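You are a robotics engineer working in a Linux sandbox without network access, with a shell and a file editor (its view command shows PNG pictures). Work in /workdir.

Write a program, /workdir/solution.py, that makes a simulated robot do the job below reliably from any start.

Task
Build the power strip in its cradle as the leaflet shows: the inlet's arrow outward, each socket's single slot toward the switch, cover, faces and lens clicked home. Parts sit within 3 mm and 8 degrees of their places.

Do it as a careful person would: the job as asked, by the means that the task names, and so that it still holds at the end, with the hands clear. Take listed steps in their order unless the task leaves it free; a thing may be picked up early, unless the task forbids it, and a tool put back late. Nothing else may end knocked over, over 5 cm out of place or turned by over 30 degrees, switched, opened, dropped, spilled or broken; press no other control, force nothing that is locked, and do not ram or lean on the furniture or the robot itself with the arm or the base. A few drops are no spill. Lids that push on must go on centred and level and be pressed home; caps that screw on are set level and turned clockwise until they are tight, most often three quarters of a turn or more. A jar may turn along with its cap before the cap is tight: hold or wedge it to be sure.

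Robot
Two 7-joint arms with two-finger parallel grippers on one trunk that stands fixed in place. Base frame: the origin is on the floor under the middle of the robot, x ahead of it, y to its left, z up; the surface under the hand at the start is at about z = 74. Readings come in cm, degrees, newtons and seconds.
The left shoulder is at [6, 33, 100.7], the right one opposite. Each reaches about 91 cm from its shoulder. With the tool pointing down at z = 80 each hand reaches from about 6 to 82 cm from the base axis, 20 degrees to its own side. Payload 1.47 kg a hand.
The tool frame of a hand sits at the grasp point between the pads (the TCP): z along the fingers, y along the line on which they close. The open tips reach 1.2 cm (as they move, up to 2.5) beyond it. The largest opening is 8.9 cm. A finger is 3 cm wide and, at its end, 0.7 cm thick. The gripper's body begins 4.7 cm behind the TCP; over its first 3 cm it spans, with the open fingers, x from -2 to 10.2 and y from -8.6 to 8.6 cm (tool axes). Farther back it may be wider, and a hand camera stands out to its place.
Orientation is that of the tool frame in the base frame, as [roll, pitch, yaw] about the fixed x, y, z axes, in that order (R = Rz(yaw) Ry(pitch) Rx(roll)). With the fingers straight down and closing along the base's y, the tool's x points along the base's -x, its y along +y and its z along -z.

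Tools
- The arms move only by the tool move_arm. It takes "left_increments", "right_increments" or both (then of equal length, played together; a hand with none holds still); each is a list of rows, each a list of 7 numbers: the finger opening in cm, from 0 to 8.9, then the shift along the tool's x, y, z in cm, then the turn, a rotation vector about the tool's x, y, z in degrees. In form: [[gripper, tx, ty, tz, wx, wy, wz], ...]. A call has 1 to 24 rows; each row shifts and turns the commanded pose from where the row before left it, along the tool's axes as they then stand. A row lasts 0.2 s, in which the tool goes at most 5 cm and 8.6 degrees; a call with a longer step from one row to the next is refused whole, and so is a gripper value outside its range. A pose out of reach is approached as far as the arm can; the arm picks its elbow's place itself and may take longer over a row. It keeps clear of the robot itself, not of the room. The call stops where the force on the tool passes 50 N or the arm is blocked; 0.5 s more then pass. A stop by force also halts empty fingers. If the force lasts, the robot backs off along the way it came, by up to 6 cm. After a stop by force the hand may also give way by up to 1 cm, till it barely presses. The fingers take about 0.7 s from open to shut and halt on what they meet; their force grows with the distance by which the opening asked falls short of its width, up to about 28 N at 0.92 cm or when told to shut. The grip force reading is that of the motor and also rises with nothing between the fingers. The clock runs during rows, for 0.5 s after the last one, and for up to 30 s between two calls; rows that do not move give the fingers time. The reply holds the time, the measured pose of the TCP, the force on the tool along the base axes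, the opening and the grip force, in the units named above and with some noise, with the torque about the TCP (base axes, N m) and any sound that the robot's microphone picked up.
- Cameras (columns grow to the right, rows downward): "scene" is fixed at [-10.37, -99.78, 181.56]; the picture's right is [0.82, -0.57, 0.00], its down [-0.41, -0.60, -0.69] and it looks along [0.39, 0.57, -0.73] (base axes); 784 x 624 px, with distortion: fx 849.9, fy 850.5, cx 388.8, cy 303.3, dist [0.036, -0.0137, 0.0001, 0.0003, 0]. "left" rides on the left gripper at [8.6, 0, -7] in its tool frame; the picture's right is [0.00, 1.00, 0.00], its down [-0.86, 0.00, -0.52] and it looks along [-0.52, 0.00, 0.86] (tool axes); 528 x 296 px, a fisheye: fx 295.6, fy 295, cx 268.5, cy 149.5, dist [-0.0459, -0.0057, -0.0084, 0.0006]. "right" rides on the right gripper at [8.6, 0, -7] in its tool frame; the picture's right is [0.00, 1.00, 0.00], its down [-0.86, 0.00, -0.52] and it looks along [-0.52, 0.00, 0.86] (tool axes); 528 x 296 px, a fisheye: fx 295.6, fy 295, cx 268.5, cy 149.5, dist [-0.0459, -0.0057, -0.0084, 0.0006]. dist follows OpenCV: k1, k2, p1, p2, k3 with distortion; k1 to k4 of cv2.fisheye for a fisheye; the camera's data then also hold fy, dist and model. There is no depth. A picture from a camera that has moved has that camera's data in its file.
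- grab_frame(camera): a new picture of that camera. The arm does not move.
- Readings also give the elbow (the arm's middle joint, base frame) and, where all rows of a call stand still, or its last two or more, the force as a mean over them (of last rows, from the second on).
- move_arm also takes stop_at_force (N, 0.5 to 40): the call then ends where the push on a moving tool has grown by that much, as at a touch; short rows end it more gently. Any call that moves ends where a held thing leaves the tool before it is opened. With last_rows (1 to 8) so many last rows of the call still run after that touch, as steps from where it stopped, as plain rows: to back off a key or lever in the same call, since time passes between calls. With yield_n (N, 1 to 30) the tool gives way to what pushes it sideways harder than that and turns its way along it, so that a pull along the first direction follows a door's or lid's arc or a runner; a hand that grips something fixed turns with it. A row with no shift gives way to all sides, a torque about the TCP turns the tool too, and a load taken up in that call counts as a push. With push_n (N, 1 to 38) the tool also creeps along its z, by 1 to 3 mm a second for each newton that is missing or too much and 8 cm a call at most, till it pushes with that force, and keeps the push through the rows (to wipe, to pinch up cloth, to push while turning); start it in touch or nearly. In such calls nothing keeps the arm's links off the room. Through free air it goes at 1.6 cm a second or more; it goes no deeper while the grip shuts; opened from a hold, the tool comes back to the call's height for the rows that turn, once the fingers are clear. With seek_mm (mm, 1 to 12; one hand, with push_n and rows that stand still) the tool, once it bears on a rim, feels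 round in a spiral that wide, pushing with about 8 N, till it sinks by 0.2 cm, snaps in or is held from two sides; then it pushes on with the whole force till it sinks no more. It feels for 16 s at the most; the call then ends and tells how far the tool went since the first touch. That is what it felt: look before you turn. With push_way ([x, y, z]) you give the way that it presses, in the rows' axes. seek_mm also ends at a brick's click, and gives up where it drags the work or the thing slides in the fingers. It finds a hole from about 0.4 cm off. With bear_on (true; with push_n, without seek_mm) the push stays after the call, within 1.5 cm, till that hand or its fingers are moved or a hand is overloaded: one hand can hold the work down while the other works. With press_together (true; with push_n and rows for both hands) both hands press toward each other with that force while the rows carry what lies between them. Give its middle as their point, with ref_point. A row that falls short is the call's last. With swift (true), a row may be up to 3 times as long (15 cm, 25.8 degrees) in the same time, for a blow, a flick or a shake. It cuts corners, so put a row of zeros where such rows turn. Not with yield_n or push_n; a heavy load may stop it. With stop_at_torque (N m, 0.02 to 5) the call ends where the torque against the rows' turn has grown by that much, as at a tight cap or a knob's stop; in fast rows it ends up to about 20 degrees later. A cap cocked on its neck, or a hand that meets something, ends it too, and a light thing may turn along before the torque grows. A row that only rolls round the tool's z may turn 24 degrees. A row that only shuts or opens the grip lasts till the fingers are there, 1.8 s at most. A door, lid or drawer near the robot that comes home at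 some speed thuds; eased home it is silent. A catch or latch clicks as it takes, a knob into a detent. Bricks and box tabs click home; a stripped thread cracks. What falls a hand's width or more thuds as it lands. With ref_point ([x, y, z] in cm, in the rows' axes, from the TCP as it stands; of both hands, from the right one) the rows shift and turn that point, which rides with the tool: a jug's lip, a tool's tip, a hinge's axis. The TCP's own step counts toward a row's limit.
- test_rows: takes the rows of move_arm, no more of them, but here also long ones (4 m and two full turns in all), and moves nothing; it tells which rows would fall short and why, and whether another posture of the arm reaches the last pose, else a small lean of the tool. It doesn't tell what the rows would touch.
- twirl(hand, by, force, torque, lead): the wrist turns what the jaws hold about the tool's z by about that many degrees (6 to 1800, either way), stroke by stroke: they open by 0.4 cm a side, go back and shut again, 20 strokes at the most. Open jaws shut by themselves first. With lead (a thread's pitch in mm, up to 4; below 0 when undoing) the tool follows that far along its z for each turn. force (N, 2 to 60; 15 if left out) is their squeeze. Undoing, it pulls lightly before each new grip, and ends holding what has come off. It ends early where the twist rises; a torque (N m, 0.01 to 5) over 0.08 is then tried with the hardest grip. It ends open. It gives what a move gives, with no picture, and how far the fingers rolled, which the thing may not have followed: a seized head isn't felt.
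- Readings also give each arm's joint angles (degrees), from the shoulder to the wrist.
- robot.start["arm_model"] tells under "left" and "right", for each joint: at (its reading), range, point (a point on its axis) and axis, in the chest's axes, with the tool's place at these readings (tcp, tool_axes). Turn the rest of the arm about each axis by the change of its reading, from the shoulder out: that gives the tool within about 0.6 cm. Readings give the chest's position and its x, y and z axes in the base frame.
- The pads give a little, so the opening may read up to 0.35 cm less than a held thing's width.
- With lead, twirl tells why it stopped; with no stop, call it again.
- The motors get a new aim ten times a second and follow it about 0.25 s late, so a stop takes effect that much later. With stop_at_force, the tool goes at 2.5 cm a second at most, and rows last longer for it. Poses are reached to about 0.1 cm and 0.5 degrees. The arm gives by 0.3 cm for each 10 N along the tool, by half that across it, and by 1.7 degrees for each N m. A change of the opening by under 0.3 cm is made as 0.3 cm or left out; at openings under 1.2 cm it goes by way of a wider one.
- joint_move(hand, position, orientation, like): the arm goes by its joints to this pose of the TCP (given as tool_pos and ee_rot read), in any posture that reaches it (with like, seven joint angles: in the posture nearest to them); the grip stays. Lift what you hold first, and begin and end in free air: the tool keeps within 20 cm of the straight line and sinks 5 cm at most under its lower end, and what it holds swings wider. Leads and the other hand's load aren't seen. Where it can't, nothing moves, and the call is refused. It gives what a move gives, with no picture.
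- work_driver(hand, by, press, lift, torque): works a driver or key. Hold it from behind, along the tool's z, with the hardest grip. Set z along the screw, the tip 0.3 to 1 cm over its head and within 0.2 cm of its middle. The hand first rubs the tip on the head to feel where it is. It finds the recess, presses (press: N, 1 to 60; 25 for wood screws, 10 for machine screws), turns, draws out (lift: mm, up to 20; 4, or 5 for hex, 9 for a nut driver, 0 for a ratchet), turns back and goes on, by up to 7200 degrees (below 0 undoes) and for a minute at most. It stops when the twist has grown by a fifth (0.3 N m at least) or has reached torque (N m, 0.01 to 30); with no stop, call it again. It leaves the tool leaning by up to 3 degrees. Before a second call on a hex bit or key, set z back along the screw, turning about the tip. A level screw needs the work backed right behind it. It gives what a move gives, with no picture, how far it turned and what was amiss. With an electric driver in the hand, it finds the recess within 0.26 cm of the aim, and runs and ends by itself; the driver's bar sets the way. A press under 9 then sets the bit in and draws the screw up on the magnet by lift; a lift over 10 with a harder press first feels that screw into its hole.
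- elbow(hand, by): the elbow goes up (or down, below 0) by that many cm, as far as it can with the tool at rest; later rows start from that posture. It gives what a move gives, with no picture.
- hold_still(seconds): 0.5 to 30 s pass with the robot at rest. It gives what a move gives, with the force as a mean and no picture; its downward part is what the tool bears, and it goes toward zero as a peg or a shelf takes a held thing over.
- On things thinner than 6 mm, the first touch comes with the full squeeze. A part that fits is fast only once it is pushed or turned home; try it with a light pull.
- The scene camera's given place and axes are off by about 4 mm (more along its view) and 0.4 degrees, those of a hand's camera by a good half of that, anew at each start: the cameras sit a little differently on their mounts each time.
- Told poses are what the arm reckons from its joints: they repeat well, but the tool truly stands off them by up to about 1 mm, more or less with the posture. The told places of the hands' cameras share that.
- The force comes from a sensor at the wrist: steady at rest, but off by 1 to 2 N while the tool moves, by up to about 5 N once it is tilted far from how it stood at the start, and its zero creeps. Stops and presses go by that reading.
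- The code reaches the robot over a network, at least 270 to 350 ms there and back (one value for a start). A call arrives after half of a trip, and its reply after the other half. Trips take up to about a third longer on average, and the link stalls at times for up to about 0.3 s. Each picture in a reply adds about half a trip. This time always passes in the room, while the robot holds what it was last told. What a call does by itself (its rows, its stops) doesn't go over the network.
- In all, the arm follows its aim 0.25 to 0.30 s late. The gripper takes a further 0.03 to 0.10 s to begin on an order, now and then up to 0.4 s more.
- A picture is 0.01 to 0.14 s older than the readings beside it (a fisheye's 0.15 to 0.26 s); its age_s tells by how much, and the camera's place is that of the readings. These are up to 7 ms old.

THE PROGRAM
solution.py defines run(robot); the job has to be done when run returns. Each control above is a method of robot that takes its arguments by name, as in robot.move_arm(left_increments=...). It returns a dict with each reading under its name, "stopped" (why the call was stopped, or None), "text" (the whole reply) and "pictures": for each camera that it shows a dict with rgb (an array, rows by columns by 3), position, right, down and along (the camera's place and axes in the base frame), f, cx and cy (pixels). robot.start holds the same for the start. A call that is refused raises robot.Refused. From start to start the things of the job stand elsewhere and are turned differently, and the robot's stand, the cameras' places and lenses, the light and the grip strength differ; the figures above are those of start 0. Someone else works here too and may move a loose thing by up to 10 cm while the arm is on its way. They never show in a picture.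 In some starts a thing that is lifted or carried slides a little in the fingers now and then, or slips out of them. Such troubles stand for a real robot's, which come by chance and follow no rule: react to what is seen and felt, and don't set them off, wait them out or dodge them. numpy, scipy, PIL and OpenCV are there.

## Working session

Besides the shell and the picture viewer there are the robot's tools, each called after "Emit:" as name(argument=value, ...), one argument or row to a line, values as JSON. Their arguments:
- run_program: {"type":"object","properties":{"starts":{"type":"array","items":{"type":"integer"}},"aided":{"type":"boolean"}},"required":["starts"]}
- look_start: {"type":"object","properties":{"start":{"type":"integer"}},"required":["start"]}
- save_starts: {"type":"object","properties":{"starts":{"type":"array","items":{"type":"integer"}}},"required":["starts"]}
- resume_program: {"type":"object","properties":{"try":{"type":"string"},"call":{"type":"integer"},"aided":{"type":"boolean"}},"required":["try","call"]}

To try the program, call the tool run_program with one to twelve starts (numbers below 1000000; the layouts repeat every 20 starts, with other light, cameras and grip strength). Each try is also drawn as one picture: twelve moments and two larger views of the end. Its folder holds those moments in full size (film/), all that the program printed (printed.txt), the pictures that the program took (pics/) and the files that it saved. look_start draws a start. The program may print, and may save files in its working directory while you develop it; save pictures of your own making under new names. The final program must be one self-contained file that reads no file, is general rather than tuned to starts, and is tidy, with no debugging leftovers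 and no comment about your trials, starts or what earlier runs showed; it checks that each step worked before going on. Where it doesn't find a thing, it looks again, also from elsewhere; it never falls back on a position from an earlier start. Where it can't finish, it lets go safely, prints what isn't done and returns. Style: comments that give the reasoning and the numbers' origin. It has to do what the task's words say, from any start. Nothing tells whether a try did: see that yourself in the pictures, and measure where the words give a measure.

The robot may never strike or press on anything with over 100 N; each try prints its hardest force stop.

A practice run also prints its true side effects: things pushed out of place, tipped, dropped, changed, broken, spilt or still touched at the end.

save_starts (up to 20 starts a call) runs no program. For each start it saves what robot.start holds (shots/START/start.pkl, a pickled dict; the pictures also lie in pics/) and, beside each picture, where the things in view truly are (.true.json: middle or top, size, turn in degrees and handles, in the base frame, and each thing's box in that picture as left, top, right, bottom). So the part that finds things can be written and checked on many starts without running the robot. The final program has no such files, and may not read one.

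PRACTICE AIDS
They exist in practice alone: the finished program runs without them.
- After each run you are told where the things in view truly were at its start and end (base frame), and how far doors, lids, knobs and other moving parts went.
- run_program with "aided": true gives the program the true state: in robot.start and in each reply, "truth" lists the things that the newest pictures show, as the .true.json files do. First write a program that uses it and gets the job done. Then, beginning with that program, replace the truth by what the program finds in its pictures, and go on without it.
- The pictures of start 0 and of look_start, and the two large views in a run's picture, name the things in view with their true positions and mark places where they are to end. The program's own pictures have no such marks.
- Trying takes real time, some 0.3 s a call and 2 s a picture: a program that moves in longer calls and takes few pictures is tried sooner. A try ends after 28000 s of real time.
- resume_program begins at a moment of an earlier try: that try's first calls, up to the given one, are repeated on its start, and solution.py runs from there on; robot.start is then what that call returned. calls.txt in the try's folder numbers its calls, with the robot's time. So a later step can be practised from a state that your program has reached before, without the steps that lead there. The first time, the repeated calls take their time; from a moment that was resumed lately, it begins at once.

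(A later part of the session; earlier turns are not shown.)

```bash
cd /workdir; cp final_v1.py solution.py; cat src/a_base.py src/b_vision.py
```

```text
"""Build the power strip in its cradle, in the leaflet's order.

Everything is measured with the hand cameras. A survey from above finds the cradle and the parts by their
colours and edges; a touch gives the table's height, and the cradle serves to calibrate both cameras. Each
part is then looked at again from close by, taken, sighted together with the strip, lowered till it touches,
pressed home and checked. One that has been moved or has fallen is searched for and stood up again.
"""
import collections
import contextlib
import copy
import functools
import itertools

import cv2
import numpy as np
from scipy import ndimage
from scipy.spatial import ConvexHull
from scipy.spatial.transform import Rotation

# --------------------------------------------------------------------------------------------------
# Poses are 4 x 4 matrices; lengths are in cm and angles in degrees.
# --------------------------------------------------------------------------------------------------

inv = np.linalg.inv
norm = np.linalg.norm


def shift(x=0.0, y=0.0, z=0.0):
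    T = np.eye(4)
    T[:3, 3] = x, y, z
    return T


def turn(x=0.0, y=0.0, z=0.0):
    """The pose turned by a rotation vector."""
    T = np.eye(4)
    T[:3, :3] = cv2.Rodrigues(np.radians(np.array([x, y, z], float)))[0]
    return T


def twist(v):
    """Six numbers (shift, rotation vector) as a pose."""
    return shift(*v[:3]) @ turn(*v[3:])


def untwist(T):
    return np.r_[T[:3, 3], Rotation.from_matrix(T[:3, :3]).as_rotvec(degrees=True)]


def apply(T, points):
    return np.asarray(points, float) @ T[:3, :3].T + T[:3, 3]


def wrap(angle):
    return (angle + 180.0) % 360.0 - 180.0


def heading(T):
    """The turn about the vertical, read from the y axis, which a lean of the tool leaves level."""
    return np.degrees(np.arctan2(-T[0, 1], T[1, 1]))


def tool_pose(position, yaw, lean=0.0):
    """Fingers down. At yaw 0 the camera is on the -x side; a lean above 0 lifts it over the tips."""
    return shift(*position) @ turn(z=yaw) @ turn(y=180.0 + lean)


def lean_of(T):
    R = (turn(z=-heading(T)) @ T)[:3, :3]
    return np.degrees(np.arctan2(-R[0, 2], -R[2, 2]))


# --------------------------------------------------------------------------------------------------
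# Seeing: the edges of a known shape are fitted to the edges in the pictures
# --------------------------------------------------------------------------------------------------

def box(sx, sy, z0, z1, x=0.0, y=0.0, bevel=(0, 0, 0, 0), bevel_height=0.0):
    """The corners of a box; bevel draws its top in on the -x, +x, -y and +y side."""
    xs, ys = (x - sx / 2, x + sx / 2), (y - sy / 2, y + sy / 2)
    top = itertools.product((xs[0] + bevel[0], xs[1] - bevel[1]), (ys[0] + bevel[2], ys[1] - bevel[3]), (z1,))
    return np.array(list(itertools.product(xs, ys, (z0, z1 - bevel_height))) + list(top))


def drum(radius, z0, z1, sides=20):
    a = np.arange(sides) * 2 * np.pi / sides
    return np.array([(radius * np.cos(t), radius * np.sin(t), z) for t in a for z in (z0, z1)])


def hidden(planes, eye, points):
    """Which points lie behind or inside one of the convex solids given by their planes (solids, n, 4)."""
    at_points = planes[..., :3] @ points.T.astype(np.float32) + planes[..., 3:]
    rate = (planes[..., :3] @ eye.astype(np.float32) + planes[..., 3])[..., None] - at_points
    cross = -at_points / np.where(np.abs(rate) < 1e-6, 1e-6, rate)
    enter = np.where(rate <= -1e-6, cross, 0).max(1)
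    leave = np.where(rate > -1e-6, cross, 1).min(1)
    return (enter < leave).any(0)


class Shape:
    """Convex solids, and points along their edges and round the polygons printed on the first one."""

    def __init__(self, solids, prints=(), step=0.15, plain=(), rounding=0.0):
        """Solids numbered in plain only hide things; rounding is the radius of the first solid's edges."""
        self.solids, self.prints, self.settings = solids, prints, (step, plain, rounding)
        corners = np.vstack(solids)
        self.low, self.high = corners.min(0), corners.max(0)
        hulls = [ConvexHull(s) for s in solids]
        faces = [np.unique(h.equations.round(5), axis=0) for h in hulls]
        most = max(map(len, faces))
        planes = np.array([np.vstack([f] + [f[:1]] * (most - len(f))) for f in faces], np.float32)
        self.planes = planes + np.float32([0, 0, 0, 0.012])  # drawn in, so that no edge hides itself
        self.bounds = np.float32([np.c_[np.vstack([np.eye(3), -np.eye(3)]), np.r_[-self.high, self.low]]])
        edges = []
        for p in prints:
            out = faces[0][np.argmax(faces[0] @ np.append(p.mean(0), 1)), :3]
            edges += [(a, b, out, out, -1) for a, b in zip(p, np.roll(p, 1, 0))]
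        for k, h in enumerate(hulls):
            for i, j in zip(np.repeat(np.arange(len(h.simplices)), 3), h.neighbors.ravel()):
                n1, n2 = h.equations[i, :3], h.equations[j, :3]
                if i < j and n1 @ n2 < 0.9999 and k not in plain:
                    edges.append((*h.points[np.intersect1d(h.simplices[i], h.simplices[j])], n1, n2, k))
        rows = []
        for a, b, n1, n2, k in edges:
            length = norm(b - a)
            margin = min(0.08, length / 2)  # corners are blurred
            n = max(int((length - 2 * margin) / step) + 1, 3 * (k < 0))
            for t in margin + (np.arange(n) + 0.5) / n * (length - 2 * margin):
                rows.append(np.r_[a + (b - a) * t / length, (b - a) / length, n1, n2, k])
        rows = np.array(rows).reshape(-1, 13)
        # Where an edge runs in or along another solid there is no line to be seen.
        inside = (planes[..., :3] @ rows[:, :3].T + planes[..., 3:]).max(1) < 0.01
        rows = rows[(inside.sum(0) <= 1) | (rows[:, 12] < 0)]
        self.points, self.tangents, self.side1, self.side2 = np.split(rows[:, :12], 4, axis=1)
        self.rounding = rounding * (rows[:, 12:13] == 0)
        # The facets of a round thing show only at its outline.
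        self.smooth = ((self.side1 * self.side2).sum(1) > 0.9) & (rows[:, 12] >= 0)

    def placed(self, T):
        return Shape([apply(T, s) for s in self.solids], [apply(T, p) for p in self.prints], *self.settings)

    def visible(self, eye):
        """The edge points seen from eye (in the shape's own frame): their numbers and where they show."""
        sight = eye - self.points
        front1, front2 = (sight * self.side1).sum(1) > 0, (sight * self.side2).sum(1) > 0
        index = np.flatnonzero(np.where(self.smooth, front1 != front2, front1 | front2))
        index = index[~hidden(self.planes, eye, self.points[index])]
        # A rounded edge shows where the sight line grazes it, or else half way round.
        corner = (self.side1 + self.side2)[index]
        graze = np.cross(self.tangents[index], sight[index])
        graze *= np.sign((graze * corner).sum(1, keepdims=True))
        out = np.where((front1 != front2)[index, None], graze, corner)
        out /= norm(out, axis=1, keepdims=True) + 1e-9
        return index, self.points[index] + self.rounding[index] * (out - corner)

    def distances(self, points, enough=2.0):
        """How far outside the points (in the shape's own frame) lie, up to enough."""
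        near = ((points > self.low - enough) & (points < self.high + enough)).all(1)
        away = np.full(len(points), enough)
        away[near] = (self.planes[..., :3] @ points[near].T.astype(np.float32) + self.planes[..., 3:]).max(1).min(0)
        return np.minimum(away, enough)


def gap(a, pose_a, b, pose_b):
    """The room between two shapes, up to 2 cm; below zero where they cut into each other."""
    T = inv(pose_a) @ pose_b
    return min(a.distances(apply(T, b.points)).min(), b.distances(apply(inv(T), a.points)).min())


def sample(image, uv):
    """The image's values at pixel places of any shape."""
    flat = uv.reshape(-1, 2).astype(np.float32)
    grid = np.resize(flat, (len(flat) // 256 + 1, 256, 2))
    values = cv2.remap(image, grid, None, cv2.INTER_LINEAR, borderMode=cv2.BORDER_REPLICATE)
    return values.reshape(grid.shape[0] * 256, -1)[:len(flat)].reshape(uv.shape[:-1] + image.shape[2:])


UNLIKELY = 0.008  # the support that a fit must gain to stray by one standard deviation


def clearness(contrast):
    """From 0 for the grain of a picture (2 grey levels a pixel) to 1 for any plain edge."""
    return np.clip((contrast - 2.0) / 10.0, 0, 1)


def told_pose(picture):
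    T = shift(*picture["position"])
    T[:3, :3] = Rotation.from_matrix(np.array([picture["right"], picture["down"], picture["along"]]).T).as_matrix()
    return T


class View:
    """One picture. arm.lens is the error of the camera's told place, which calibrating finds."""

    def __init__(self, picture, arm):
        self.arm, self.data = arm, picture
        self.rgb = np.asarray(picture["rgb"])[..., :3]
        self.image = cv2.GaussianBlur(self.rgb.astype(np.float32), (0, 0), 0.6)
        self.told = told_pose(picture)
        self.tool = self.told @ inv(arm.mount)
        self.fingers = finger_shape(round(arm.width, 1))
        self.screens = [(self.fingers, self.tool)]  # what may stand in front of the thing looked at

    @property
    def pose(self):
        return self.told @ twist(self.arm.lens)

    def pixels(self, q):
        """Points in the camera's frame to pixels, by OpenCV's fisheye model."""
        c, k = self.data, self.data["dist"]
        r = np.hypot(q[..., 0], q[..., 1]) + 1e-9
        a = np.minimum(np.arctan2(r, q[..., 2]), 1.35)  # the polynomial turns back beyond that
        b = a * a
        s = a * (1 + b * (k[0] + b * (k[1] + b * (k[2] + b * k[3])))) / r
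        return np.stack([q[..., 0] * s * c["f"] + c["cx"], q[..., 1] * s * c["fy"] + c["cy"]], -1)

    def project(self, points):
        return self.pixels(apply(inv(self.pose), points))

    def within(self, uv, margin=4):
        rows, columns = self.rgb.shape[:2]
        return ((uv > margin) & (uv < (columns - 1 - margin, rows - 1 - margin))).all(-1)

    def behind(self, things):
        """The same view, knowing that these things hide what lies behind them."""
        view = copy.copy(self)
        view.screens = self.screens + [(t.kind.shape, t.pose) for t in things]
        return view

    def screened(self, points):
        """Which points (base frame) are behind the screens."""
        behind = np.zeros(len(points), bool)
        eye = self.pose[:3, 3]
        for shape, pose in self.screens:
            back = inv(pose)
            local, local_eye = apply(back, points), apply(back, eye)
            near = np.flatnonzero(hidden(shape.bounds, local_eye, local) & ~behind)
            behind[near] = hidden(shape.planes, local_eye, local[near])
        return behind

    def slopes(self, uv, normal, reach):
        """How steeply the colour changes along each normal, at every half pixel within reach."""
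        steps = np.arange(-2 * int(np.ceil(reach)) - 1, 2 * int(np.ceil(reach)) + 2) / 2
        along = normal[:, ::-1] * (1, -1)
        line = uv[:, None] + steps[None, :, None] * normal[:, None]
        profile = sum(sample(self.image, line + s * along[:, None]) for s in (-1.0, 0.0, 1.0)) / 3
        return steps[1:-1], norm(profile[:, 2:] - profile[:, :-2], axis=-1)

    def edge_offsets(self, uv, normal, reach):
        """How far along each normal the likeliest edge lies (pixels), and its contrast."""
        steps, slope = self.slopes(uv, normal, reach + 1)
        before, peak, after = slope[:, :-2], slope[:, 1:-1], slope[:, 2:]
        merit = np.sqrt(peak) * np.exp(-(steps[1:-1] / reach) ** 2) * ((peak >= before) & (peak > after))
        best = (np.arange(len(uv)), merit.argmax(1))
        bend = np.minimum(before[best] - 2 * peak[best] + after[best], -1e-6)
        offset = steps[1:-1][best[1]] + np.clip(0.25 * (before[best] - after[best]) / bend, -0.5, 0.5)
        return offset, peak[best] * (merit[best] > 0)

    def likely_offsets(self, uv, normal, moves):
        """Up to four unlike ways to move the points together onto edges, the best first.

        moves holds their pixels per standard deviation of each unknown. Thin walls have edges side by
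        side, where the nearest is often the wrong one, so many moves are drawn and the best are improved.
        """
        ways, sizes, _ = np.linalg.svd(moves, full_matrices=False)
        moves = (ways * sizes)[:, sizes > 0.2 * np.sqrt(len(uv))]
        some = slice(None, None, len(uv) // 250 + 1)
        steps, slope = self.slopes(uv[some], normal[some], min(45.0, 3 + 2.5 * norm(moves, axis=1).max()))
        peaks = clearness(slope) * (slope >= ndimage.maximum_filter1d(slope, 3))
        random = np.random.default_rng(0)
        tries = np.zeros((1, moves.shape[1]))
        for count, scatter, blur in ((3000, 1.0, 2.0), (40, 0.25, 1.3), (40, 0.08, 1.0)):
            field = np.max([np.roll(peaks, i, 1) * np.exp(-(i / 2 / blur) ** 2) for i in range(-6, 7)], axis=0)
            near = tries + scatter * random.standard_normal((count, *tries.shape))
            near[0] = tries
            index = np.clip(np.rint(2 * (near @ moves[some].T - steps[0])).astype(int), 0, len(steps) - 1)
            merit = field[np.arange(len(field)), index].mean(-1) - UNLIKELY * (near ** 2).sum(-1)
            if len(tries) == 1:
                tries = near[np.argsort(-merit[:, 0])[:30], 0]
            else:
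                tries = near[merit.argmax(0), np.arange(30)][np.argsort(-merit.max(0))]
        found = []
        for offsets in tries @ moves.T:
            if all(np.abs(offsets - other).max() > 2.5 for other in found):
                found.append(offsets)
        return found[:4]


def seen_edges(view, shape, in_camera):
    """The shape's edge points that the view shows: numbers, places, pixels and normals in the picture."""
    index, local = shape.visible(inv(in_camera)[:3, 3])
    points = apply(in_camera, local)
    uv = view.pixels(points)
    along = view.pixels(points + 0.01 * shape.tangents[index] @ in_camera[:3, :3].T) - uv
    length = norm(along, axis=1)
    keep = view.within(uv) & (length * norm(points, axis=1) > 0.003 * view.data["f"])  # not seen end on
    keep[keep] = ~view.screened(apply(view.pose, points[keep]))
    return index[keep], local[keep], uv[keep], along[keep, ::-1] * (1, -1) / length[keep, None]


def support(view, uv, normal):
    """For each point: 1 where a clear edge runs through it, down to 0."""
    if len(uv) == 0:
        return np.zeros(0)
    offset, contrast = view.edge_offsets(uv, normal, 2)
    return clearness(contrast) * np.exp(-offset ** 2)


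def linearised(terms, x):
    """For each picture: its view, the edge points' pixels and normals, and how they move with x."""
    for _, group in itertools.groupby(terms, lambda term: id(term[0].image)):
        rows = []
        for view, shape, place in group:
            T = place(x)
            _, local, uv, normal = seen_edges(view, shape, T)
            if len(uv):
                moved = np.array([apply(place(x + dx), local) for dx in np.eye(len(x)) * 1e-3])
                rows.append((uv, normal, ((view.pixels(moved) - uv) * normal).sum(-1).T * 1e3))
        if rows:
            yield (view, *map(np.vstack, zip(*rows)))


def stepped(x, spread, J, miss, weight, scales):
    """One step of least squares that heeds the less a point, the farther it stays beyond the scale."""
    step = np.zeros(len(x))
    for scale in scales:
        w = weight / (1 + ((miss - J @ step) / scale) ** 2) ** 2
        step = np.linalg.solve(J.T @ (J * w[:, None]) + np.diag(spread ** -2.0), J.T @ (w * miss) - x / spread ** 2)
    return x + step


def refined(terms, spread, x):
    """From x to the nearest edges. Gives the new x and the mean support."""
    for reach in (2.5, 1.5, 1.5):
        seen = [(J, *view.edge_offsets(uv, normal, reach)) for view, uv, normal, J in linearised(terms, x)]
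        if not seen:
            return x, 0.0
        J, miss, contrast = map(np.concatenate, zip(*seen))
        weight, last = clearness(contrast), x
        x = stepped(x, spread, J, miss, weight, [0.35 * reach] * 4)
    return x, (weight * np.exp(-(miss - J @ (x - last)) ** 2)).mean()


def fit_edges(terms, spread, search=True):
    """Find the numbers x that lay the shapes' edges on the pictures' edges; gives x and the mean support.

    Each term is (view, shape, function from x to the shape's pose in the camera's frame); spread is how
    far each number is expected from zero.
    """
    spread = np.asarray(spread, float)
    starts = [np.zeros(len(spread))]
    seen = list(linearised(terms, starts[0])) if search else []
    for misses in zip(*(view.likely_offsets(uv, normal, J * spread) for view, uv, normal, J in seen)):
        starts.append(stepped(starts[0], spread, np.vstack([s[3] for s in seen]), np.concatenate(misses),
                              1.0, (100, 8, 4, 2)))
    fits = [refined(terms, spread, x) for x in starts]
    return max(fits, key=lambda fit: fit[1] - UNLIKELY * ((fit[0] / spread) ** 2).sum())
```

```bash
cd /workdir; cat src/c_parts.py
```

```text
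# --------------------------------------------------------------------------------------------------
# The kit. Sizes were taken from hand-camera pictures of the parts. A part's frame has z = 0 at its
# foot and x along the finished strip, with the switch end at -x.
# --------------------------------------------------------------------------------------------------

TABLE, LIGHT, DARK, RED, AMBER, GREEN, TAKEN = 1, 2, 4, 8, 16, 32, 64  # colour classes, as bits
PITCH, SOCKETS = 5.2, (-2.6, 2.6, 7.8, 13.0)
INLET_X, SWITCH_X, LAMP_X = -14.2, -10.2, -6.8
RAIL_X, RAIL_Y = 5.01, 1.9
PLATE, FLOOR, RIM, LID = 0.75, 0.3, 1.1, 3.1  # heights of the cradle's plate, the shell's floor and rim, the cover
SIDES = (-1, 1)


def walls(sx, sy, thick, z0, z1, x=0.0):
    """Four walls round a pocket of sx by sy."""
    return ([box(thick, sy + 2 * thick, z0, z1, x + s * (sx + thick) / 2) for s in SIDES]
            + [box(sx + 2 * thick, thick, z0, z1, x, s * (sy + thick) / 2) for s in SIDES])


def patch(sx, sy, z, x=0.0, y=0.0, angle=0.0):
    """The corners of a rectangle on a level face."""
    corners = [(u * sx / 2, v * sy / 2, 0) for u, v in ((-1, -1), (1, -1), (1, 1), (-1, 1))]
    return apply(shift(x, y, z) @ turn(z=angle), corners)


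class Kind:
    """One sort of thing: its edges, its coloured patches, and how it can be taken.

    It is looked for where its telltale colours show. turns is how many ways round it looks the same.
    A grip is (turn of the hand from closing along the part's y, width between the pads, height of the
    fingertips over its foot, place along its x); spare grips serve only to bring it nearer.
    """

    def __init__(self, name, shape, paint, telltale=None, count=1, turns=2, grips=(), spare_grips=()):
        self.name, self.shape, self.paint, self.telltale = name, shape, paint, telltale or paint[0][1]
        self.count, self.turns, self.grips, self.spare_grips = count, turns, list(grips), list(spare_grips)
        self.size = shape.high - shape.low
        self.length = float(self.size.max())
        self.long, self.small = self.length > 9, self.length < 9  # each thing is under 5 cm or 10 cm and more
        self.middle = (shape.high + shape.low) / 2
        self.part, self.lie = self, np.eye(4)  # the kind that it is when upright, and that one's pose in this
        self.toppled = []  # the ways in which it may come to lie after a fall, each a kind of its own

    def lying(self, tilt, turns, angles):
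        """The kind that it is when tilted so. angles are the turns of a hand that is to take it."""
        corners = apply(tilt, np.vstack(self.shape.solids))
        low, high = corners.min(0), corners.max(0)
        lie, size = shift(*-(low + high)[:2] / 2, -low[2]) @ tilt, high - low

        def grip(angle, along=0):
            return angle, size[1 - angle // 90 % 2], max(0.1, min(size[2] / 2 - 0.1, 0.25), size[2] - 2.0), along

        paint = [(apply(lie, corners), colour) for corners, colour in self.paint]
        spare = [grip(0, x) for x in (-3, 3, -6, 6)] if self.long else [grip(90)] * (90 not in angles)
        kind = Kind("toppled " + self.name, self.shape.placed(lie), paint, self.telltale, turns=turns,
                    grips=map(grip, angles), spare_grips=spare)
        kind.part, kind.lie = self, lie
        return kind

    @property
    def stray(self):
        """Whether it lies in none of the ways in which it can on a bare table."""
        return self is not self.part and self not in self.part.toppled


def cradle_kind():
    plate, mark = box(38.0, 9.2, 0, PLATE), patch(1.17, 0.77, PLATE, -10.0, -4.0)
    guides = [box(0.6, 6.8, PLATE, 1.45, s * 16.35, 0, (0.2 * (s > 0), 0.2 * (s < 0), 0, 0), 0.2) for s in SIDES]
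    guides += [box(4.75, 0.55, PLATE, 1.45, s * 13.88, u * 3.125, (0, 0, 0.2 * (u > 0), 0.2 * (u < 0)), 0.2)
               for s in SIDES for u in SIDES]
    shape = Shape([plate] + guides, [mark], step=0.3, rounding=0.08)
    return Kind("cradle", shape, [(plate, LIGHT)] + [(g, DARK | LIGHT) for g in guides] + [(mark, RED)], turns=1)


def shell_kind():
    solids = [box(31.9, 5.5, 0.05, FLOOR)] + walls(31.4, 5.0, 0.3, 0.1, RIM)
    pockets = [(2.26, 3.06, 0.82, INLET_X), (2.06, 2.66, 1.04, SWITCH_X), (1.08, 2.28, 1.4, LAMP_X)]
    for sx, sy, top, x in pockets + [(3.05, 2.66, 0.72, x) for x in SOCKETS]:
        solids += walls(sx, sy, 0.23, 0.1, top, x)
    for s in SIDES:
        solids += [box(1.22, 0.24, 0.2, 1.8, x, s * 2.37) for x in (-8.6, 5.4)]  # the cover's catches
        solids += [box(0.82, 0.19, 0.2, RIM, x, s * RAIL_Y + u * 0.345) for x in (0.0, 10.4) for u in SIDES]
        solids += [box(0.21, 0.56, 0.2, RIM, RAIL_X + u * 10.17, s * RAIL_Y) for u in SIDES]
        solids += [box(0.35, 0.35, 0.2, 1.8, u * 15.43, s * 2.34) for u in SIDES]
    return Kind("shell", Shape(solids, step=0.3, plain=[0]), [(box(32.0, 5.6, 0, RIM), LIGHT)], turns=1,
                grips=[(0, 5.6, 0.2, x) for x in (0.0, -2.0, 2.0, -4.5, 4.5)])


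def cover_kind():
    body = box(32.0, 5.6, 0, LID)
    holes = [patch(3.6, 3.2, LID, x) for x in SOCKETS]
    holes += [patch(0.92, 0.92, LID, LAMP_X), patch(2.19, 2.78, LID, SWITCH_X)]
    paint = [(body, LIGHT)] + [(h, TABLE | DARK) for h in holes]
    return Kind("cover", Shape([body], holes + [patch(31.4, 5.0, 0)], step=0.3, rounding=0.3), paint, turns=1,
                grips=[(0, 5.6, 1.2, x) for x in (0.0, -2.0, 2.0, -4.5, 4.5)])


def plain_kind(name, paint, prints=(), rounding=0.0, **more):
    """A thing whose coloured solids are all there is to its shape."""
    solids = [corners for corners, _ in paint if np.ptp(corners[:, 2]) > 0]
    return Kind(name, Shape(solids, prints, step=0.3 if np.ptp(solids[0][:, 0]) > 9 else 0.12, rounding=rounding),
                paint, **more)


METAL = AMBER | DARK | GREEN  # brass mirrors the table from the side
ARROW = np.array([(-0.77, 0, 3.0), (0.65, -0.66, 3.0), (0.65, 0.66, 3.0)])
SLOTS = [patch(0.89, 0.26, 1.48, -0.79)] + [patch(0.89, 0.26, 1.48, 0.51, s * 0.75, -30 * s) for s in SIDES]
COPPER = [patch(1.2, 0.4, 1.7, x) for x in (-7.8, -2.6, 2.6, 7.8)]  # over a rail's top edge, 0.9 cm down its sides
COPPER += [patch(1.2, 0.9, s * 0.2, x, 1.25)[:, [0, 2, 1]] for x in (-7.8, -2.6, 2.6, 7.8) for s in SIDES]
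ON_REST = [shift(0, s * RAIL_Y, 0.4) for s in SIDES]

CRADLE, SHELL, COVER = cradle_kind(), shell_kind(), cover_kind()
# A rail is taken beside the shell's catch at its middle, and no deeper than the shell's rim allows.
RAIL = plain_kind("rail", [(box(20.0, 0.4, 0, 1.7), METAL)], COPPER, telltale=AMBER, count=2,
                  grips=[(0, 0.4, 0.95, x) for x in (-2.2, 2.2, -2.8, 2.8)])
REST = plain_kind("rail rest", [(box(10.0, 5.55, 0, 0.42), METAL)]
                  + [(box(1.2, 5.6, 0.42, 1.08, s * 4.4), METAL) for s in SIDES])
RACK = plain_kind("rails on their rest", REST.paint + [(apply(T, RAIL.paint[0][0]), METAL) for T in ON_REST],
                  telltale=AMBER)
INLET = plain_kind("inlet", [(box(2.2, 3.0, 0, 3.0), DARK), (ARROW, LIGHT)], [ARROW], turns=1,
                   grips=[(90, 2.2, 1.6, 0), (0, 3.0, 1.6, 0)])
SWITCH = plain_kind("switch", [(box(2.0, 2.6, 0, 4.03, 0, 0, (0.2,) * 4, 0.2), DARK), (box(1.5, 2.1, 4.03, 4.4), RED)],
                    telltale=DARK | RED, grips=[(0, 2.6, 2.2, 0), (90, 2.0, 2.4, 0)])
RESISTOR = plain_kind("resistor", [(drum(0.5, -1.0, 1.0)[:, [0, 2, 1]] + (0, 0, 0.5), RED)],
                      grips=[(90, 1.0, 0.27, 0)], spare_grips=[(0, 3.8, 0.15, 0)])
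BLOCK = plain_kind("contact block", [(box(3.0, 2.6, 0, 1.7), DARK | AMBER)]
                   + [(w, DARK) for w in walls(1.68, 2.22, 0.2, 1.7, 2.04)] + [(box(1.0, 2.68, 0.7, 1.6), METAL)],
                   telltale=DARK, count=4, grips=[(90, 3.0, 0.85, 0), (0, 2.65, 0.5, 0)])
SHUTTER = plain_kind("shutter", [(box(1.41, 2.01, 0.05, 1.2, 0, 0, (0.15,) * 4, 0.17), AMBER)], count=4,
                     grips=[(0, 2.0, 0.55, 0), (90, 1.4, 0.55, 0)])
FACE = plain_kind("socket face", [(box(4.42, 4.2, 0.63, 1.48), LIGHT), (box(3.5, 3.1, 0, 0.63), LIGHT | DARK)], SLOTS,
                  rounding=0.18, count=4, turns=1, grips=[(0, 4.2, 0.87, 0), (90, 4.4, 0.87, 0)])
LENS = plain_kind("lens", [(drum(0.755, 0.64, 1.44), GREEN), (drum(0.41, 0, 0.64), GREEN | DARK)], turns=12,
                  grips=[(a, 1.5, 0.8, 0) for a in range(0, 180, 30)])
SMALL_KINDS = (INLET, SWITCH, RESISTOR, BLOCK, SHUTTER, FACE, LENS)
for part in (RAIL, COVER):
    part.toppled = [part.lying(turn(x=90) @ turn(z=side), 1, [0]) for side in range(0, 360 // part.turns, 180)]
    part.toppled.append(part.lying(turn(x=180), part.turns, [0]))
# A small toppled part is taken from the sides from which a lean of the hand can tip it toward its feet.
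for part in (INLET, SWITCH, BLOCK, SHUTTER, FACE, LENS):
    part.toppled = [part.lying(turn(y=-90) @ turn(z=side), 1, [0]) for side in range(0, 360 // part.turns, 90)]
    part.toppled.append(part.lying(turn(x=180), part.turns, range(0, 360, 90)))


class Thing:
    def __init__(self, kind, pose, seen_from=0.0):
        self.kind, self.pose = kind, pose
        self.seen_from = seen_from  # how far off the camera was that told what it is; 0 if that is certain
        self.might_be = None  # the kind of part, missing and perhaps toppled, that it could be mistaken for
        self.loose = kind is not CRADLE

    @property
    def middle(self):
        return apply(self.pose, self.kind.middle)

    def moved(self, x):
        """Its pose after a shift and a turn about its middle (six numbers, base axes)."""
        return shift(*self.middle) @ twist(x) @ shift(*-self.middle) @ self.pose

    def as_tilted(self):
        """A long part as the kind whose way of lying it is nearest to. The hand tilts to match the rest."""
        ways = [Thing(kind, self.pose @ inv(kind.lie)) for kind in [self.kind] + self.kind.toppled]
        return max(ways, key=lambda thing: thing.pose[2, 2])

    def as_stray(self):
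        """A small tilted part as a level thing of a kind of its own, with y the best way to close on it."""
        part, axes = self.kind, self.pose[:3, :3].T
        if part in (RESISTOR, LENS):  # square to the axis of what is round
            x, y, _ = np.cross(axes[1 if part is RESISTOR else 2], (0, 0, 1))
        else:
            x, y, _ = min(axes, key=lambda axis: abs(axis[2]))
        kind = part.lying(turn(z=np.degrees(np.arctan2(x, y))) @ self.pose, 1, [0])
        kind.spare_grips *= part is not RESISTOR  # its leads stand out at the ends
        return Thing(kind, self.pose @ inv(kind.lie))


# --------------------------------------------------------------------------------------------------
# The hand, in the tool's frame. Sizes are the task's, filled in from the other hand's pictures.
# --------------------------------------------------------------------------------------------------

def tip_reach(width):
    """How far the tips stand beyond the TCP: they swing on 5.47 cm links (found by touch)."""
    return 2.54 - 5.47 + np.sqrt(5.47 ** 2 - (width / 2 - 0.95) ** 2)


def finger_solids(width, more=0.0):
    """Pad, rib and links of both fingers, all grown by more."""
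    tip, solids = tip_reach(width), []
    for s in SIDES:
        def slab(wide, inner, outer, z):
            return [(x * (wide + more), s * (width / 2 + y), tip + z + more)
                    for x in SIDES for y in (inner - more, outer + more)]
        solids += [slab(1.5, 0, 0.68, 0) + slab(1.5, 0, 0.68, -4.5),
                   slab(1.2, 0.6, 1.3, -1.0) + slab(1.2, 0.6, 1.3, -4.5),
                   slab(1.9, 0.1, 1.6, -3.9) + slab(1.9, -0.3, 5.2 - 0.12 * width, -6.6)]
    return [np.array(s) for s in solids]


@functools.lru_cache(None)
def finger_shape(width):
    """What the fingers hide from the camera, with a margin for its blur and its mounting."""
    return Shape(finger_solids(width, 0.15), step=0.5)


@functools.lru_cache(None)
def hand_shape(width):
    body = [box(4.0, 17.2, -9.0, -5.2), box(7.2, 11.2, -14.0, -4.7), box(3.0, 6.0, -14.0, -9.0, -5.0),
            box(7.0, 5.0, -11.0, -5.2, 6.8), box(10.0, 10.0, -30.0, -14.0)]
    return Shape(finger_solids(width) + body, step=0.4)
```

```bash
cd /workdir; cat src/d_find.py
```

```text
# --------------------------------------------------------------------------------------------------
# Finding things: their coloured outlines are tried on a picture that is laid out on the table top
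# --------------------------------------------------------------------------------------------------

def balanced(image):
    """Without its colour cast; the blue table top serves as the grey card."""
    blue = image[(image[..., 2] > 1.5 * image[..., 0]) & (image[..., 2] > 50)]
    return image * (np.float32([57, 92, 129]) / np.median(blue, 0)) if len(blue) > 3000 else image


def colour_classes(image):
    """One class for each pixel."""
    image = balanced(image)
    r, g, b = image.transpose(2, 0, 1)
    tests = [(b > 1.5 * r) & (b > 1.15 * g) & (b > 62), (r > 1.85 * g) & (r > 70), (g > 1.4 * r) & (g > 1.15 * b),
             (r > 1.45 * b) & (g > 1.15 * b), image.max(2) < 88]
    labels = np.select(tests, [TABLE, RED, GREEN, AMBER, DARK], LIGHT).astype(np.uint8)
    fringe = (labels == LIGHT) & grown(labels == TABLE, 2)  # a strong colour blurred into the blue looks grey
    for colour in (RED, GREEN, AMBER):
        labels[fringe & grown(labels == colour, 1)] = colour
    return labels


def grown(mask, pixels):
    size = 2 * int(round(pixels)) + 1
    return cv2.dilate(mask.astype(np.uint8), cv2.getStructuringElement(cv2.MORPH_ELLIPSE, (size, size))) > 0


NO_EDGE = 0.2  # support under this speaks against an edge
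Match = collections.namedtuple("Match", "gain share table in_view free thing")


class TopView:
    """A view's colour classes as a camera in its place would see them looking straight down.

    Columns go along the base's x, rows along its y; 0 stands for what the picture does not show.
    """
    HALF, FOCAL = 330, 220.0  # pixels; sight lines flatter than 34 degrees are left out

    def __init__(self, view, level, outline=None):
        self.view, self.level, self.eye = view, level, view.pose[:3, 3]
        self.scale = self.FOCAL / (self.eye[2] - level)  # pixels to the cm on the table
        labels = colour_classes(view.image)
        for solid in view.fingers.solids:
            corners = view.project(apply(view.tool, solid)).astype(np.int32)
            cv2.fillConvexPoly(labels, cv2.convexHull(corners), 0)
        labels[grown(labels == 0, 4)] = 0
        grid = np.dstack(np.meshgrid(*[np.arange(2 * self.HALF)] * 2))
        uv = view.project(self.on_table(grid)).astype(np.float32)
        self.labels = cv2.remap(labels, uv, None, cv2.INTER_NEAREST)
        if outline is not None:  # beyond it, the floor and the table's wooden rim have colours of the kit
            inside = np.zeros(self.labels.shape, np.uint8)
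            cv2.fillConvexPoly(inside, self.cast(np.insert(outline, 2, level, axis=1)).astype(np.int32), 1)
            self.labels[(inside == 0) & (self.labels & (LIGHT | DARK | AMBER) > 0)] = TAKEN

    def on_table(self, pixels):
        xy = (np.asarray(pixels) - self.HALF) / self.scale + self.eye[:2]
        return np.concatenate([xy, np.full_like(xy[..., :1], self.level)], -1)

    def cast(self, points):
        d = points - self.eye
        return d[..., :2] / np.maximum(-d[..., 2:], 1.0) * self.FOCAL + self.HALF

    def paint(self, thing, step=1, margin=0):
        """The thing's colours as they should show, at every step-th pixel, and where that patch begins."""
        solids = [apply(thing.pose, corners) for corners, _ in thing.kind.paint]
        shadows = [self.cast(s) for s in solids]
        low = np.floor(np.vstack(shadows).min(0)).astype(int) - margin * step
        size = ((np.vstack(shadows).max(0) - low) // step).astype(int) + margin + 2
        fine = np.zeros(3 * size[::-1], np.uint8)
        eye = apply(inv(thing.pose), self.eye)
        for n, ((corners, colour), shadow) in enumerate(zip(thing.kind.paint, shadows)):
            behind = n > 0 and hidden(thing.kind.shape.planes[:1], eye, corners.mean(0)[None])[0]
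            layer = np.zeros_like(fine)
            cv2.fillConvexPoly(layer, cv2.convexHull(((shadow - low) * 48 / step + 16).astype(np.int32)), 1, shift=4)
            fine[(layer > 0) & ((fine == 0) | (not behind))] = colour
        return fine[1::3, 1::3], low

    def covers(self, thing):
        return norm(thing.middle - self.eye) < 2.2 * (self.eye[2] - self.level) + thing.kind.length / 2

    def take(self, thing):
        """Mark the thing's pixels as accounted for."""
        if self.covers(thing):
            patch, low = self.paint(thing, margin=8)
            rows, columns = np.nonzero(grown(patch > 0, min(8, 1 + 0.25 * self.scale)))
            rows, columns = (np.clip(a, 0, 2 * self.HALF - 1) for a in (rows + low[1], columns + low[0]))
            self.labels[rows, columns] = np.where(self.labels[rows, columns] > TABLE, TAKEN, self.labels[rows, columns])

    def match(self, thing, radius=0.0, detail=6.0):
        """Slide the thing by up to radius to where its colours fit best, at about detail pixels to the cm.

        gain is the cm2 of the right colour less those of a wrong one, and share that as a part of its
        outline. in_view is the part of it that the picture covers; table is the part of that, and free the
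        part of its rim, where the table shows.
        """
        step = max(1, int(round(self.scale / detail)))
        rim = 1 + int(0.4 * self.scale / step + thing.kind.length / 25)
        patch, low = self.paint(thing, step, rim + 3)
        slack = int(np.ceil(radius * self.scale / step))
        window = np.c_[step * np.eye(2), low - slack * step], [n + 2 * slack for n in patch.shape[::-1]]
        seen = cv2.warpAffine(self.labels, *window, flags=cv2.INTER_NEAREST | cv2.WARP_INVERSE_MAP)
        known = (seen > 0) & (seen != TAKEN)

        def tally(values, mask):
            return cv2.matchTemplate(values.astype(np.float32), mask.astype(np.float32), cv2.TM_CCORR)

        # Colour that goes on past the outline counts against the thing; its marks count double.
        ring, main = grown(patch > 0, rim) & (patch == 0), thing.kind.paint[0][1]
        gain = -0.5 * tally(known & (seen != TABLE), ring)
        for colour in {colour for _, colour in thing.kind.paint}:
            weight = 1 if colour & (main | TABLE) else 2
            gain += weight * tally(known * np.where(seen & colour > 0, 1, -1), patch == colour)
        row, column = np.unravel_index(gain.argmax(), gain.shape)
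        there = seen[row:row + patch.shape[0], column:column + patch.shape[1]]
        per_cm = self.FOCAL / (self.eye[2] - thing.middle[2]) / step
        pose = shift((column - slack) / per_cm, (row - slack) / per_cm) @ thing.pose
        area = max(((patch > 0) & (there != TAKEN)).sum(), 0.5 * (patch > 0).sum(), 1)
        beyond = there[grown(patch > 0, rim + 2) & ~ring & (patch == 0)]
        body, outline = there[(patch > 0) & (patch & TABLE == 0)], (patch > 0) | ring
        return Match(gain=gain[row, column] / per_cm ** 2, share=gain[row, column] / area,
                     table=(body == TABLE).sum() / max((body > 0).sum(), 1),
                     in_view=(there[outline] > 0).sum() / max(outline.sum(), 1),
                     free=np.isin(beyond[beyond > 0], (TABLE, TAKEN)).sum() / max((beyond > 0).sum(), 1),
                     thing=Thing(thing.kind, pose, norm(thing.middle - self.eye)))

    def best_match(self, kind, pixel):
        """The best of all turns of a thing of that kind near the pixel: coarsely first, then finely."""
        spot = self.on_table(pixel)
        spot += (self.eye - spot) * kind.middle[2] / (self.eye[2] - self.level)
        thing = Thing(kind, shift(spot[0], spot[1], self.level))
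        if kind.long:  # for each round: the turns to try, the cm to slide, the pixels to the cm
            rounds = [(range(0, 180, 6), 9.0, 1.7), ((0, 180), 7.0, 4.0), (range(-4, 5, 2), 0.6, 4.0)]
        else:
            rounds = [(range(0, 180, 20), 2.5, 4.0), ((0, 180), 0.6, 4.0), (np.arange(-2, 3) * 20 / 3, 0.6, 7.0)]
        for turns, slide, detail in rounds:
            turned = [Thing(kind, thing.moved([0, 0, 0, 0, 0, a])) for a in turns]
            best = max((self.match(t, slide, detail * max(1, 3.5 / kind.length)) for t in turned), key=lambda m: m.gain)
            thing = best.thing
            if best.share < 0.2 or best.free < 0.3:
                break
        return best

    def seeds(self, kinds):
        """Places on the table where a colour is not accounted for, with the kinds that could be there."""
        found = []
        for colour in (LIGHT, DARK, AMBER, RED, GREEN):
            blobs = cv2.morphologyEx((self.labels == colour).astype(np.uint8), cv2.MORPH_OPEN, np.ones((2, 2)))
            count, number, stats, _ = cv2.connectedComponentsWithStats(blobs)
            areas = stats[:, cv2.CC_STAT_AREA] / self.scale ** 2
            for n in np.flatnonzero(areas[1:] > 0.7) + 1:
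                pixels = np.argwhere(number == n)[:, ::-1]
                fits = [k for k in kinds if k.telltale & colour and (areas[n] > 4 if k.long else areas[n] < 70)]
                for group, cell in (([k for k in fits if k.long], 14.0), ([k for k in fits if k.small], 6.0)):
                    # A large patch may be several things that touch, so it is tried piece by piece.
                    pieces = np.ceil((np.ptp(pixels, axis=0) + 1) / (cell * self.scale))
                    index = ((pixels - pixels.min(0)) * pieces // (np.ptp(pixels, axis=0) + 1)) @ (1, 100)
                    for i in np.unique(index) if group else ():
                        found.append((areas[n] + 1e4 * (cell > 9), colour, pixels[index == i], group))
        return [f[1:] for f in sorted(found, key=lambda f: -f[0])]

    def find(self, kinds):
        """The things of these kinds that lie wholly in view and are not yet accounted for."""
        things = []
        for colour, pixels, group in self.seeds(kinds):
            pixels = pixels[self.labels[pixels[:, 1], pixels[:, 0]] == colour]
            if len(pixels) < 0.7 * self.scale ** 2:
                continue
            matches = [self.best_match(kind, pixels.mean(0)) for kind in group]
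            matches = sorted((m for m in matches if min(m.share, m.free) > 0.3), key=lambda m: -m.gain)
            long = group[0].long
            for match in matches[:1 + long]:  # shell and cover have the same outline
                least = (0.6, 0.92, 0.75) if long else (0.3, 0.98, 0.55)
                if all(np.greater((match.share, match.in_view, match.free), least)):
                    thing = sharpened([match.thing], [self.view])
                    edges = edge_support(self.view, thing)
                    dbg_find(self.view, thing, match, edges)  #D
                    # The less sure the colours are, the more of the edges have to be there.
                    if len(edges) > 12 and edges.mean() > max(0.35, (1.3 if long else 1.0) - match.share):
                        things.append(thing)
                        self.take(thing)
                        break
        return things


def fit_thing(thing, view, slack=0.35, height=0.0):
    """The thing moved so that its edges lie on the picture's: its ends by about slack, and height in z."""
    yaw, tilt = np.minimum(8.0, np.degrees(1.4 * np.array([slack, height]) / thing.kind.length))
    back = inv(view.pose)
    x, _ = fit_edges([(view, thing.kind.shape, lambda x: back @ thing.moved(x))],
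                     np.maximum([slack, slack, height, tilt, tilt, yaw], 1e-4))
    fitted = Thing(thing.kind, thing.moved(x), thing.seen_from)
    # Long edges say nothing of where a thing is along them, and the marks on shell and cover repeat.
    if thing.kind in (SHELL, COVER):
        return best_slide(fitted, view, 2.1 * PITCH)
    if thing.kind.long and cross_support(view, fitted)[1] < 0.55:
        return best_slide(fitted, view, PITCH / 2)
    return fitted


def best_slide(thing, view, reach):
    """The thing slid along itself by up to reach, if the edges across it speak clearly for that."""
    pixel = norm(thing.middle - view.pose[:3, 3]) / view.data["f"]
    slid = [Thing(thing.kind, thing.pose @ shift(by), thing.seen_from) for by in np.arange(-reach, reach, pixel)]
    return max(slid + [thing], key=lambda t: cross_support(view, t)[0] + 1.5 * (t is thing))


def cross_support(view, thing):
    """For the edges across a long thing: what they speak for it in all, and their mean support."""
    index, _, uv, normal = seen_edges(view, thing.kind.shape, inv(view.pose) @ thing.pose)
    across = np.abs(thing.kind.shape.tangents[index, 0]) < 0.5
    points = support(view, uv[across], normal[across])
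    return (points - NO_EDGE).sum(), points.sum() / max(len(points), 1)


def edge_support(view, thing):
    return support(view, *seen_edges(view, thing.kind.shape, inv(view.pose) @ thing.pose)[2:])


def shows(view, thing):
    """Whether the picture has the thing's edges: a true fit scores 0.5 to 0.9, a false one under 0.3.

    A contact block is black on black within its outline, and scores less in the hand's shadow.
    """
    points = edge_support(view, thing)
    return len(points) > 12 and points.mean() > (0.28 if thing.kind.part is BLOCK else 0.38)


def shows_lengthwise(view, thing):
    """The same, and not slid along itself: from near by a rail's ends and copper bands give 5 or more."""
    return shows(view, thing) and (thing.kind is not RAIL or cross_support(view, thing)[0] > 3)


def sharpened(things, views):
    """The likeliest of the things in its likeliest turn, fitted to the first view.

    Outlines hardly tell turns and ways to lie apart, but pockets, holes, slots, bevels and the arrow do.
    Pictures from several sides are taken close by, where a true edge is plain and more is asked of it.
    """
    tries, least = [], NO_EDGE if len(views) == 1 else 0.5
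    for thing in things:
        for angle in range(0, 360 // thing.kind.turns, 180 if thing.kind.long else 90):
            first = fit_thing(Thing(thing.kind, thing.moved([0, 0, 0, 0, 0, angle]), thing.seen_from), views[0])
            fits = [first] + [fit_thing(first, view) for view in views[1:]]
            tries.append((sum((edge_support(*pair) - least).sum() for pair in zip(views, fits)), first))
    dbg_tries(tries, views)  #D
    return max(tries, key=lambda pair: pair[0])[1]


# --------------------------------------------------------------------------------------------------
# Finding a part that has fallen on other things, where it may lie at any height and tilt
# --------------------------------------------------------------------------------------------------

DRAWS = 20000  # poses to begin a search with


def colour_mask(view, part):
    """The pixels that could belong to the part, with the marks on it closed over."""
    mask = colour_classes(view.image) & (part.paint[0][1] | part.telltale) > 0
    if part is FACE:  # bluer and darker than the cover
        red, _, blue = balanced(view.image).transpose(2, 0, 1)
        mask &= (blue > 1.045 * red) & (blue < 205)
    _, number, stats, _ = cv2.connectedComponentsWithStats((~mask).astype(np.uint8))
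    mask |= stats[number, cv2.CC_STAT_AREA] < 300  # the inlet's arrow covers up to 250 pixels
    return (~grown(~grown(mask, 2), 2)).astype(np.float32)


def leeway(part):
    """Shifts along and turns about the part's own axes that change its picture about equally."""
    return np.array([4, 1, 1, 25, 3, 4] if part.long else [1, 1, 1, 36, 36, 36], float)


def many_poses(places, rotations):
    poses = np.tile(np.eye(4), (len(places), 1, 1))
    poses[:, :3, :3], poses[:, :3, 3] = rotations.as_matrix(), places
    return poses


def improved(poses, merit, spread):
    """Unlike poses, the best first, got from the best of many drawn at random by ever smaller random steps."""
    random = np.random.default_rng(0)
    for keep, scatter, rounds in ((1500, 0.4, 8), (500, 0.25, 22), (200, 0.1, 35)):
        score = merit(poses, scatter)
        best = np.argsort(-score)[:keep]
        poses, score = poses[best], score[best]
        for _ in range(rounds):
            x = random.laplace(0, scatter * spread, (keep, 6))
            near = poses @ many_poses(x[:, :3], Rotation.from_rotvec(x[:, 3:], degrees=True))
            better = merit(near, scatter)
            poses, score = np.where((better > score)[:, None, None], near, poses), np.maximum(better, score)
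    unlike = []
    for T in poses[np.argsort(-score)]:
        if all(norm((T - U)[:3, 3]) > 0.6 or np.abs(np.diag(inv(T) @ U)).min() < 0.95 for U in unlike):
            unlike.append(T)
    return unlike


def poses_by_colour(part, views, centre, things):
    """Where a small part's box may be: in space that has its colour from every side and that no known thing fills."""
    cell, cells = 0.2, (120, 120, 50)
    corner = centre - (12, 12, 0.6)
    grid = corner + cell * np.indices(cells).reshape(3, -1).T
    pixels = [view.project(grid) for view in views]
    seen = [view.within(uv) for view, uv in zip(views, pixels)]
    votes = sum(within * sample(colour_mask(view, part), uv) for view, uv, within in zip(views, pixels, seen))
    coloured = (votes / np.maximum(sum(seen), len(views) - 1)) ** 3
    filled = grid[:, 2] < centre[2]
    for thing in things:
        filled |= thing.kind.shape.distances(apply(inv(thing.pose), grid), 0.1) < 0
    inside, outside = (ndimage.gaussian_filter(np.where(filled, v, coloured).reshape(cells), 0.7) for v in (-0.5, 0))
    random = np.random.default_rng(0)
    skin = random.uniform(-1, 1, (60, 3))
    skin /= np.abs(skin).max(1, keepdims=True)
    layers = ((inside, part.size / 4, 0.3), (inside, part.size / 2 - 0.2, 1.0), (outside, part.size / 2 + 0.3, -0.6))

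    def merit(poses, _):
        middles, back = poses[:, None, :3, 3] - corner, poses[:, :3, :3].transpose(0, 2, 1)
        return sum(weight * ndimage.map_coordinates(field, (middles + skin * half @ back).T / cell, order=0)
                   for field, half, weight in layers).mean(0)

    core = ndimage.uniform_filter(inside, int(part.size.min() / cell)).ravel().clip(1e-3) ** 6
    drawn = many_poses(random.choice(grid, DRAWS, p=core / core.sum()), Rotation.random(DRAWS, 0))
    return improved(drawn, merit, leeway(part))[:20]


def edge_field(view, part, things):
    """For each pixel: its edge, as a vector at twice the edge's angle, and whether the part's colour is near.

    Edges that the known things account for count a quarter.
    """
    down, right = np.gradient(view.image, axis=(0, 1))
    edge = -((right + 1j * down) ** 2).sum(-1)
    slope = np.sqrt(np.abs(edge)) + 1e-3
    ridge = (slope / ndimage.maximum_filter(slope, 3)) ** 4
    coloured, known = grown(colour_classes(view.image) & part.telltale, 2), np.zeros(slope.shape, bool)
    known[tuple(known_edges(view, things).round().astype(int).T[::-1])] = True
    edge *= clearness(slope) * ridge * coloured * np.where(grown(known, 2), 0.25, 1) / slope ** 2
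    return np.dstack([edge.real, edge.imag, coloured]).astype(np.float32)


def poses_by_edges(part, views, centre, things):
    """Where a long part's box may be. Shell, cover and the cradle's sheen are all white, so edges have to tell."""
    random, shape = np.random.default_rng(0), part.shape
    index = random.choice(len(shape.points), 80, replace=False)
    points, sides = shape.points[index] - part.middle, np.array([shape.side1[index], shape.side2[index]])
    dashes = np.array([points, points + 0.1 * shape.tangents[index]])[:, None]
    fields = [edge_field(view, part, things) for view in views]

    def merit(poses, scatter):
        placed, blur = poses[:, None, :3, 3] + dashes @ poses[:, :3, :3].transpose(0, 2, 1), 10 * scatter
        total = np.minimum(0, placed[0, ..., 2].min(1) - centre[2] + 0.2)  # nothing lies under the table top
        for view, field in zip(views, fields):
            uv, eyes = view.project(placed), (inv(poses) @ view.pose)[:, :3, 3]
            facing = (sides @ eyes.T > (sides * points).sum(-1, keepdims=True)).any(0).T & view.within(uv[0])
            way, there = (uv[1] - uv[0]) @ (1, 1j), sample(cv2.GaussianBlur(field, (0, 0), blur), uv[0])
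            along = np.minimum(1.5 * blur * (there @ (1, 1j, 0) * way.conj() / way).real, 1)
            total += ((along - 0.15 - 0.3 * (1 - there[..., 2])) * facing).mean(1) / len(views)
        return total

    angles = random.uniform(-1, 1, (DRAWS, 3)) * (180 if part.toppled else 35, 7, 180)
    places = centre + random.uniform((-16, -16, 0.2), (16, 16, 6), (DRAWS, 3))
    return improved(many_poses(places, Rotation.from_euler("xyz", angles, degrees=True)), merit, 1.3 * leeway(part))[:6]


def fit_freely(thing, views, slack=0.25):
    """The thing shifted and tilted every way to lie on the edges in all the views, and what they speak for it."""
    middle = shift(*thing.kind.middle)

    def moved(x):
        return thing.pose @ middle @ twist(x) @ inv(middle)

    terms = [(view, thing.kind.shape, lambda x, back=inv(view.pose): back @ moved(x)) for view in views]
    fitted = Thing(thing.kind, moved(fit_edges(terms, slack * leeway(thing.kind))[0]))
    return fitted, sum((edge_support(view, fitted) - 0.3).sum() for view in views)


def known_edges(view, things):
    return np.vstack([seen_edges(view, t.kind.shape, inv(view.pose) @ t.pose)[2] for t in things])


def own_support(thing, views, others):
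    """The mean support of the thing's edges, but for those that lie on edges of the other things."""
    points = []
    for view in views:
        _, _, uv, normal = seen_edges(view, thing.kind.shape, inv(view.pose) @ thing.pose)
        own = norm(uv[:, None] - known_edges(view, others), axis=2).min(1, initial=9) > 2
        points.extend(support(view, uv[own], normal[own]))
    return sum(points) / max(len(points), 100)


def find_stray(part, views, centre, things):
    """The part anywhere within some 12 cm of a point on the table, or None."""
    views = [view.behind(things) for view in views]
    flips = [turn(), turn(x=180), turn(y=180), turn(z=180)][:2 if part.turns > 1 else 4]
    fits = [fit_freely(Thing(part, T @ flip @ shift(*-part.middle)), views)
            for T in (poses_by_edges if part.long else poses_by_colour)(part, views, centre, things) for flip in flips]
    fits += [fit_freely(thing, views, 0.4) for thing, _ in sorted(fits, key=lambda fit: -fit[1])[:5]]
    fits = [fit for fit in fits if all(gap(t.kind.shape, t.pose, part.shape, fit[0].pose) > -0.3 for t in things)]
    best, _ = max(fits, key=lambda fit: fit[1], default=(None, 0))
    dbg("stray", best and (best.middle, np.degrees(np.arccos(best.pose[2, 2])), _, [own_support(best, views, things)]))  #D
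    # A part that is there scores 0.45 to 0.8, a chance fit on the rails and blocks up to 0.4.
    if best is None or own_support(best, views, things) < 0.44:
        return None
    return best.as_tilted() if part.long else best.as_stray()
```

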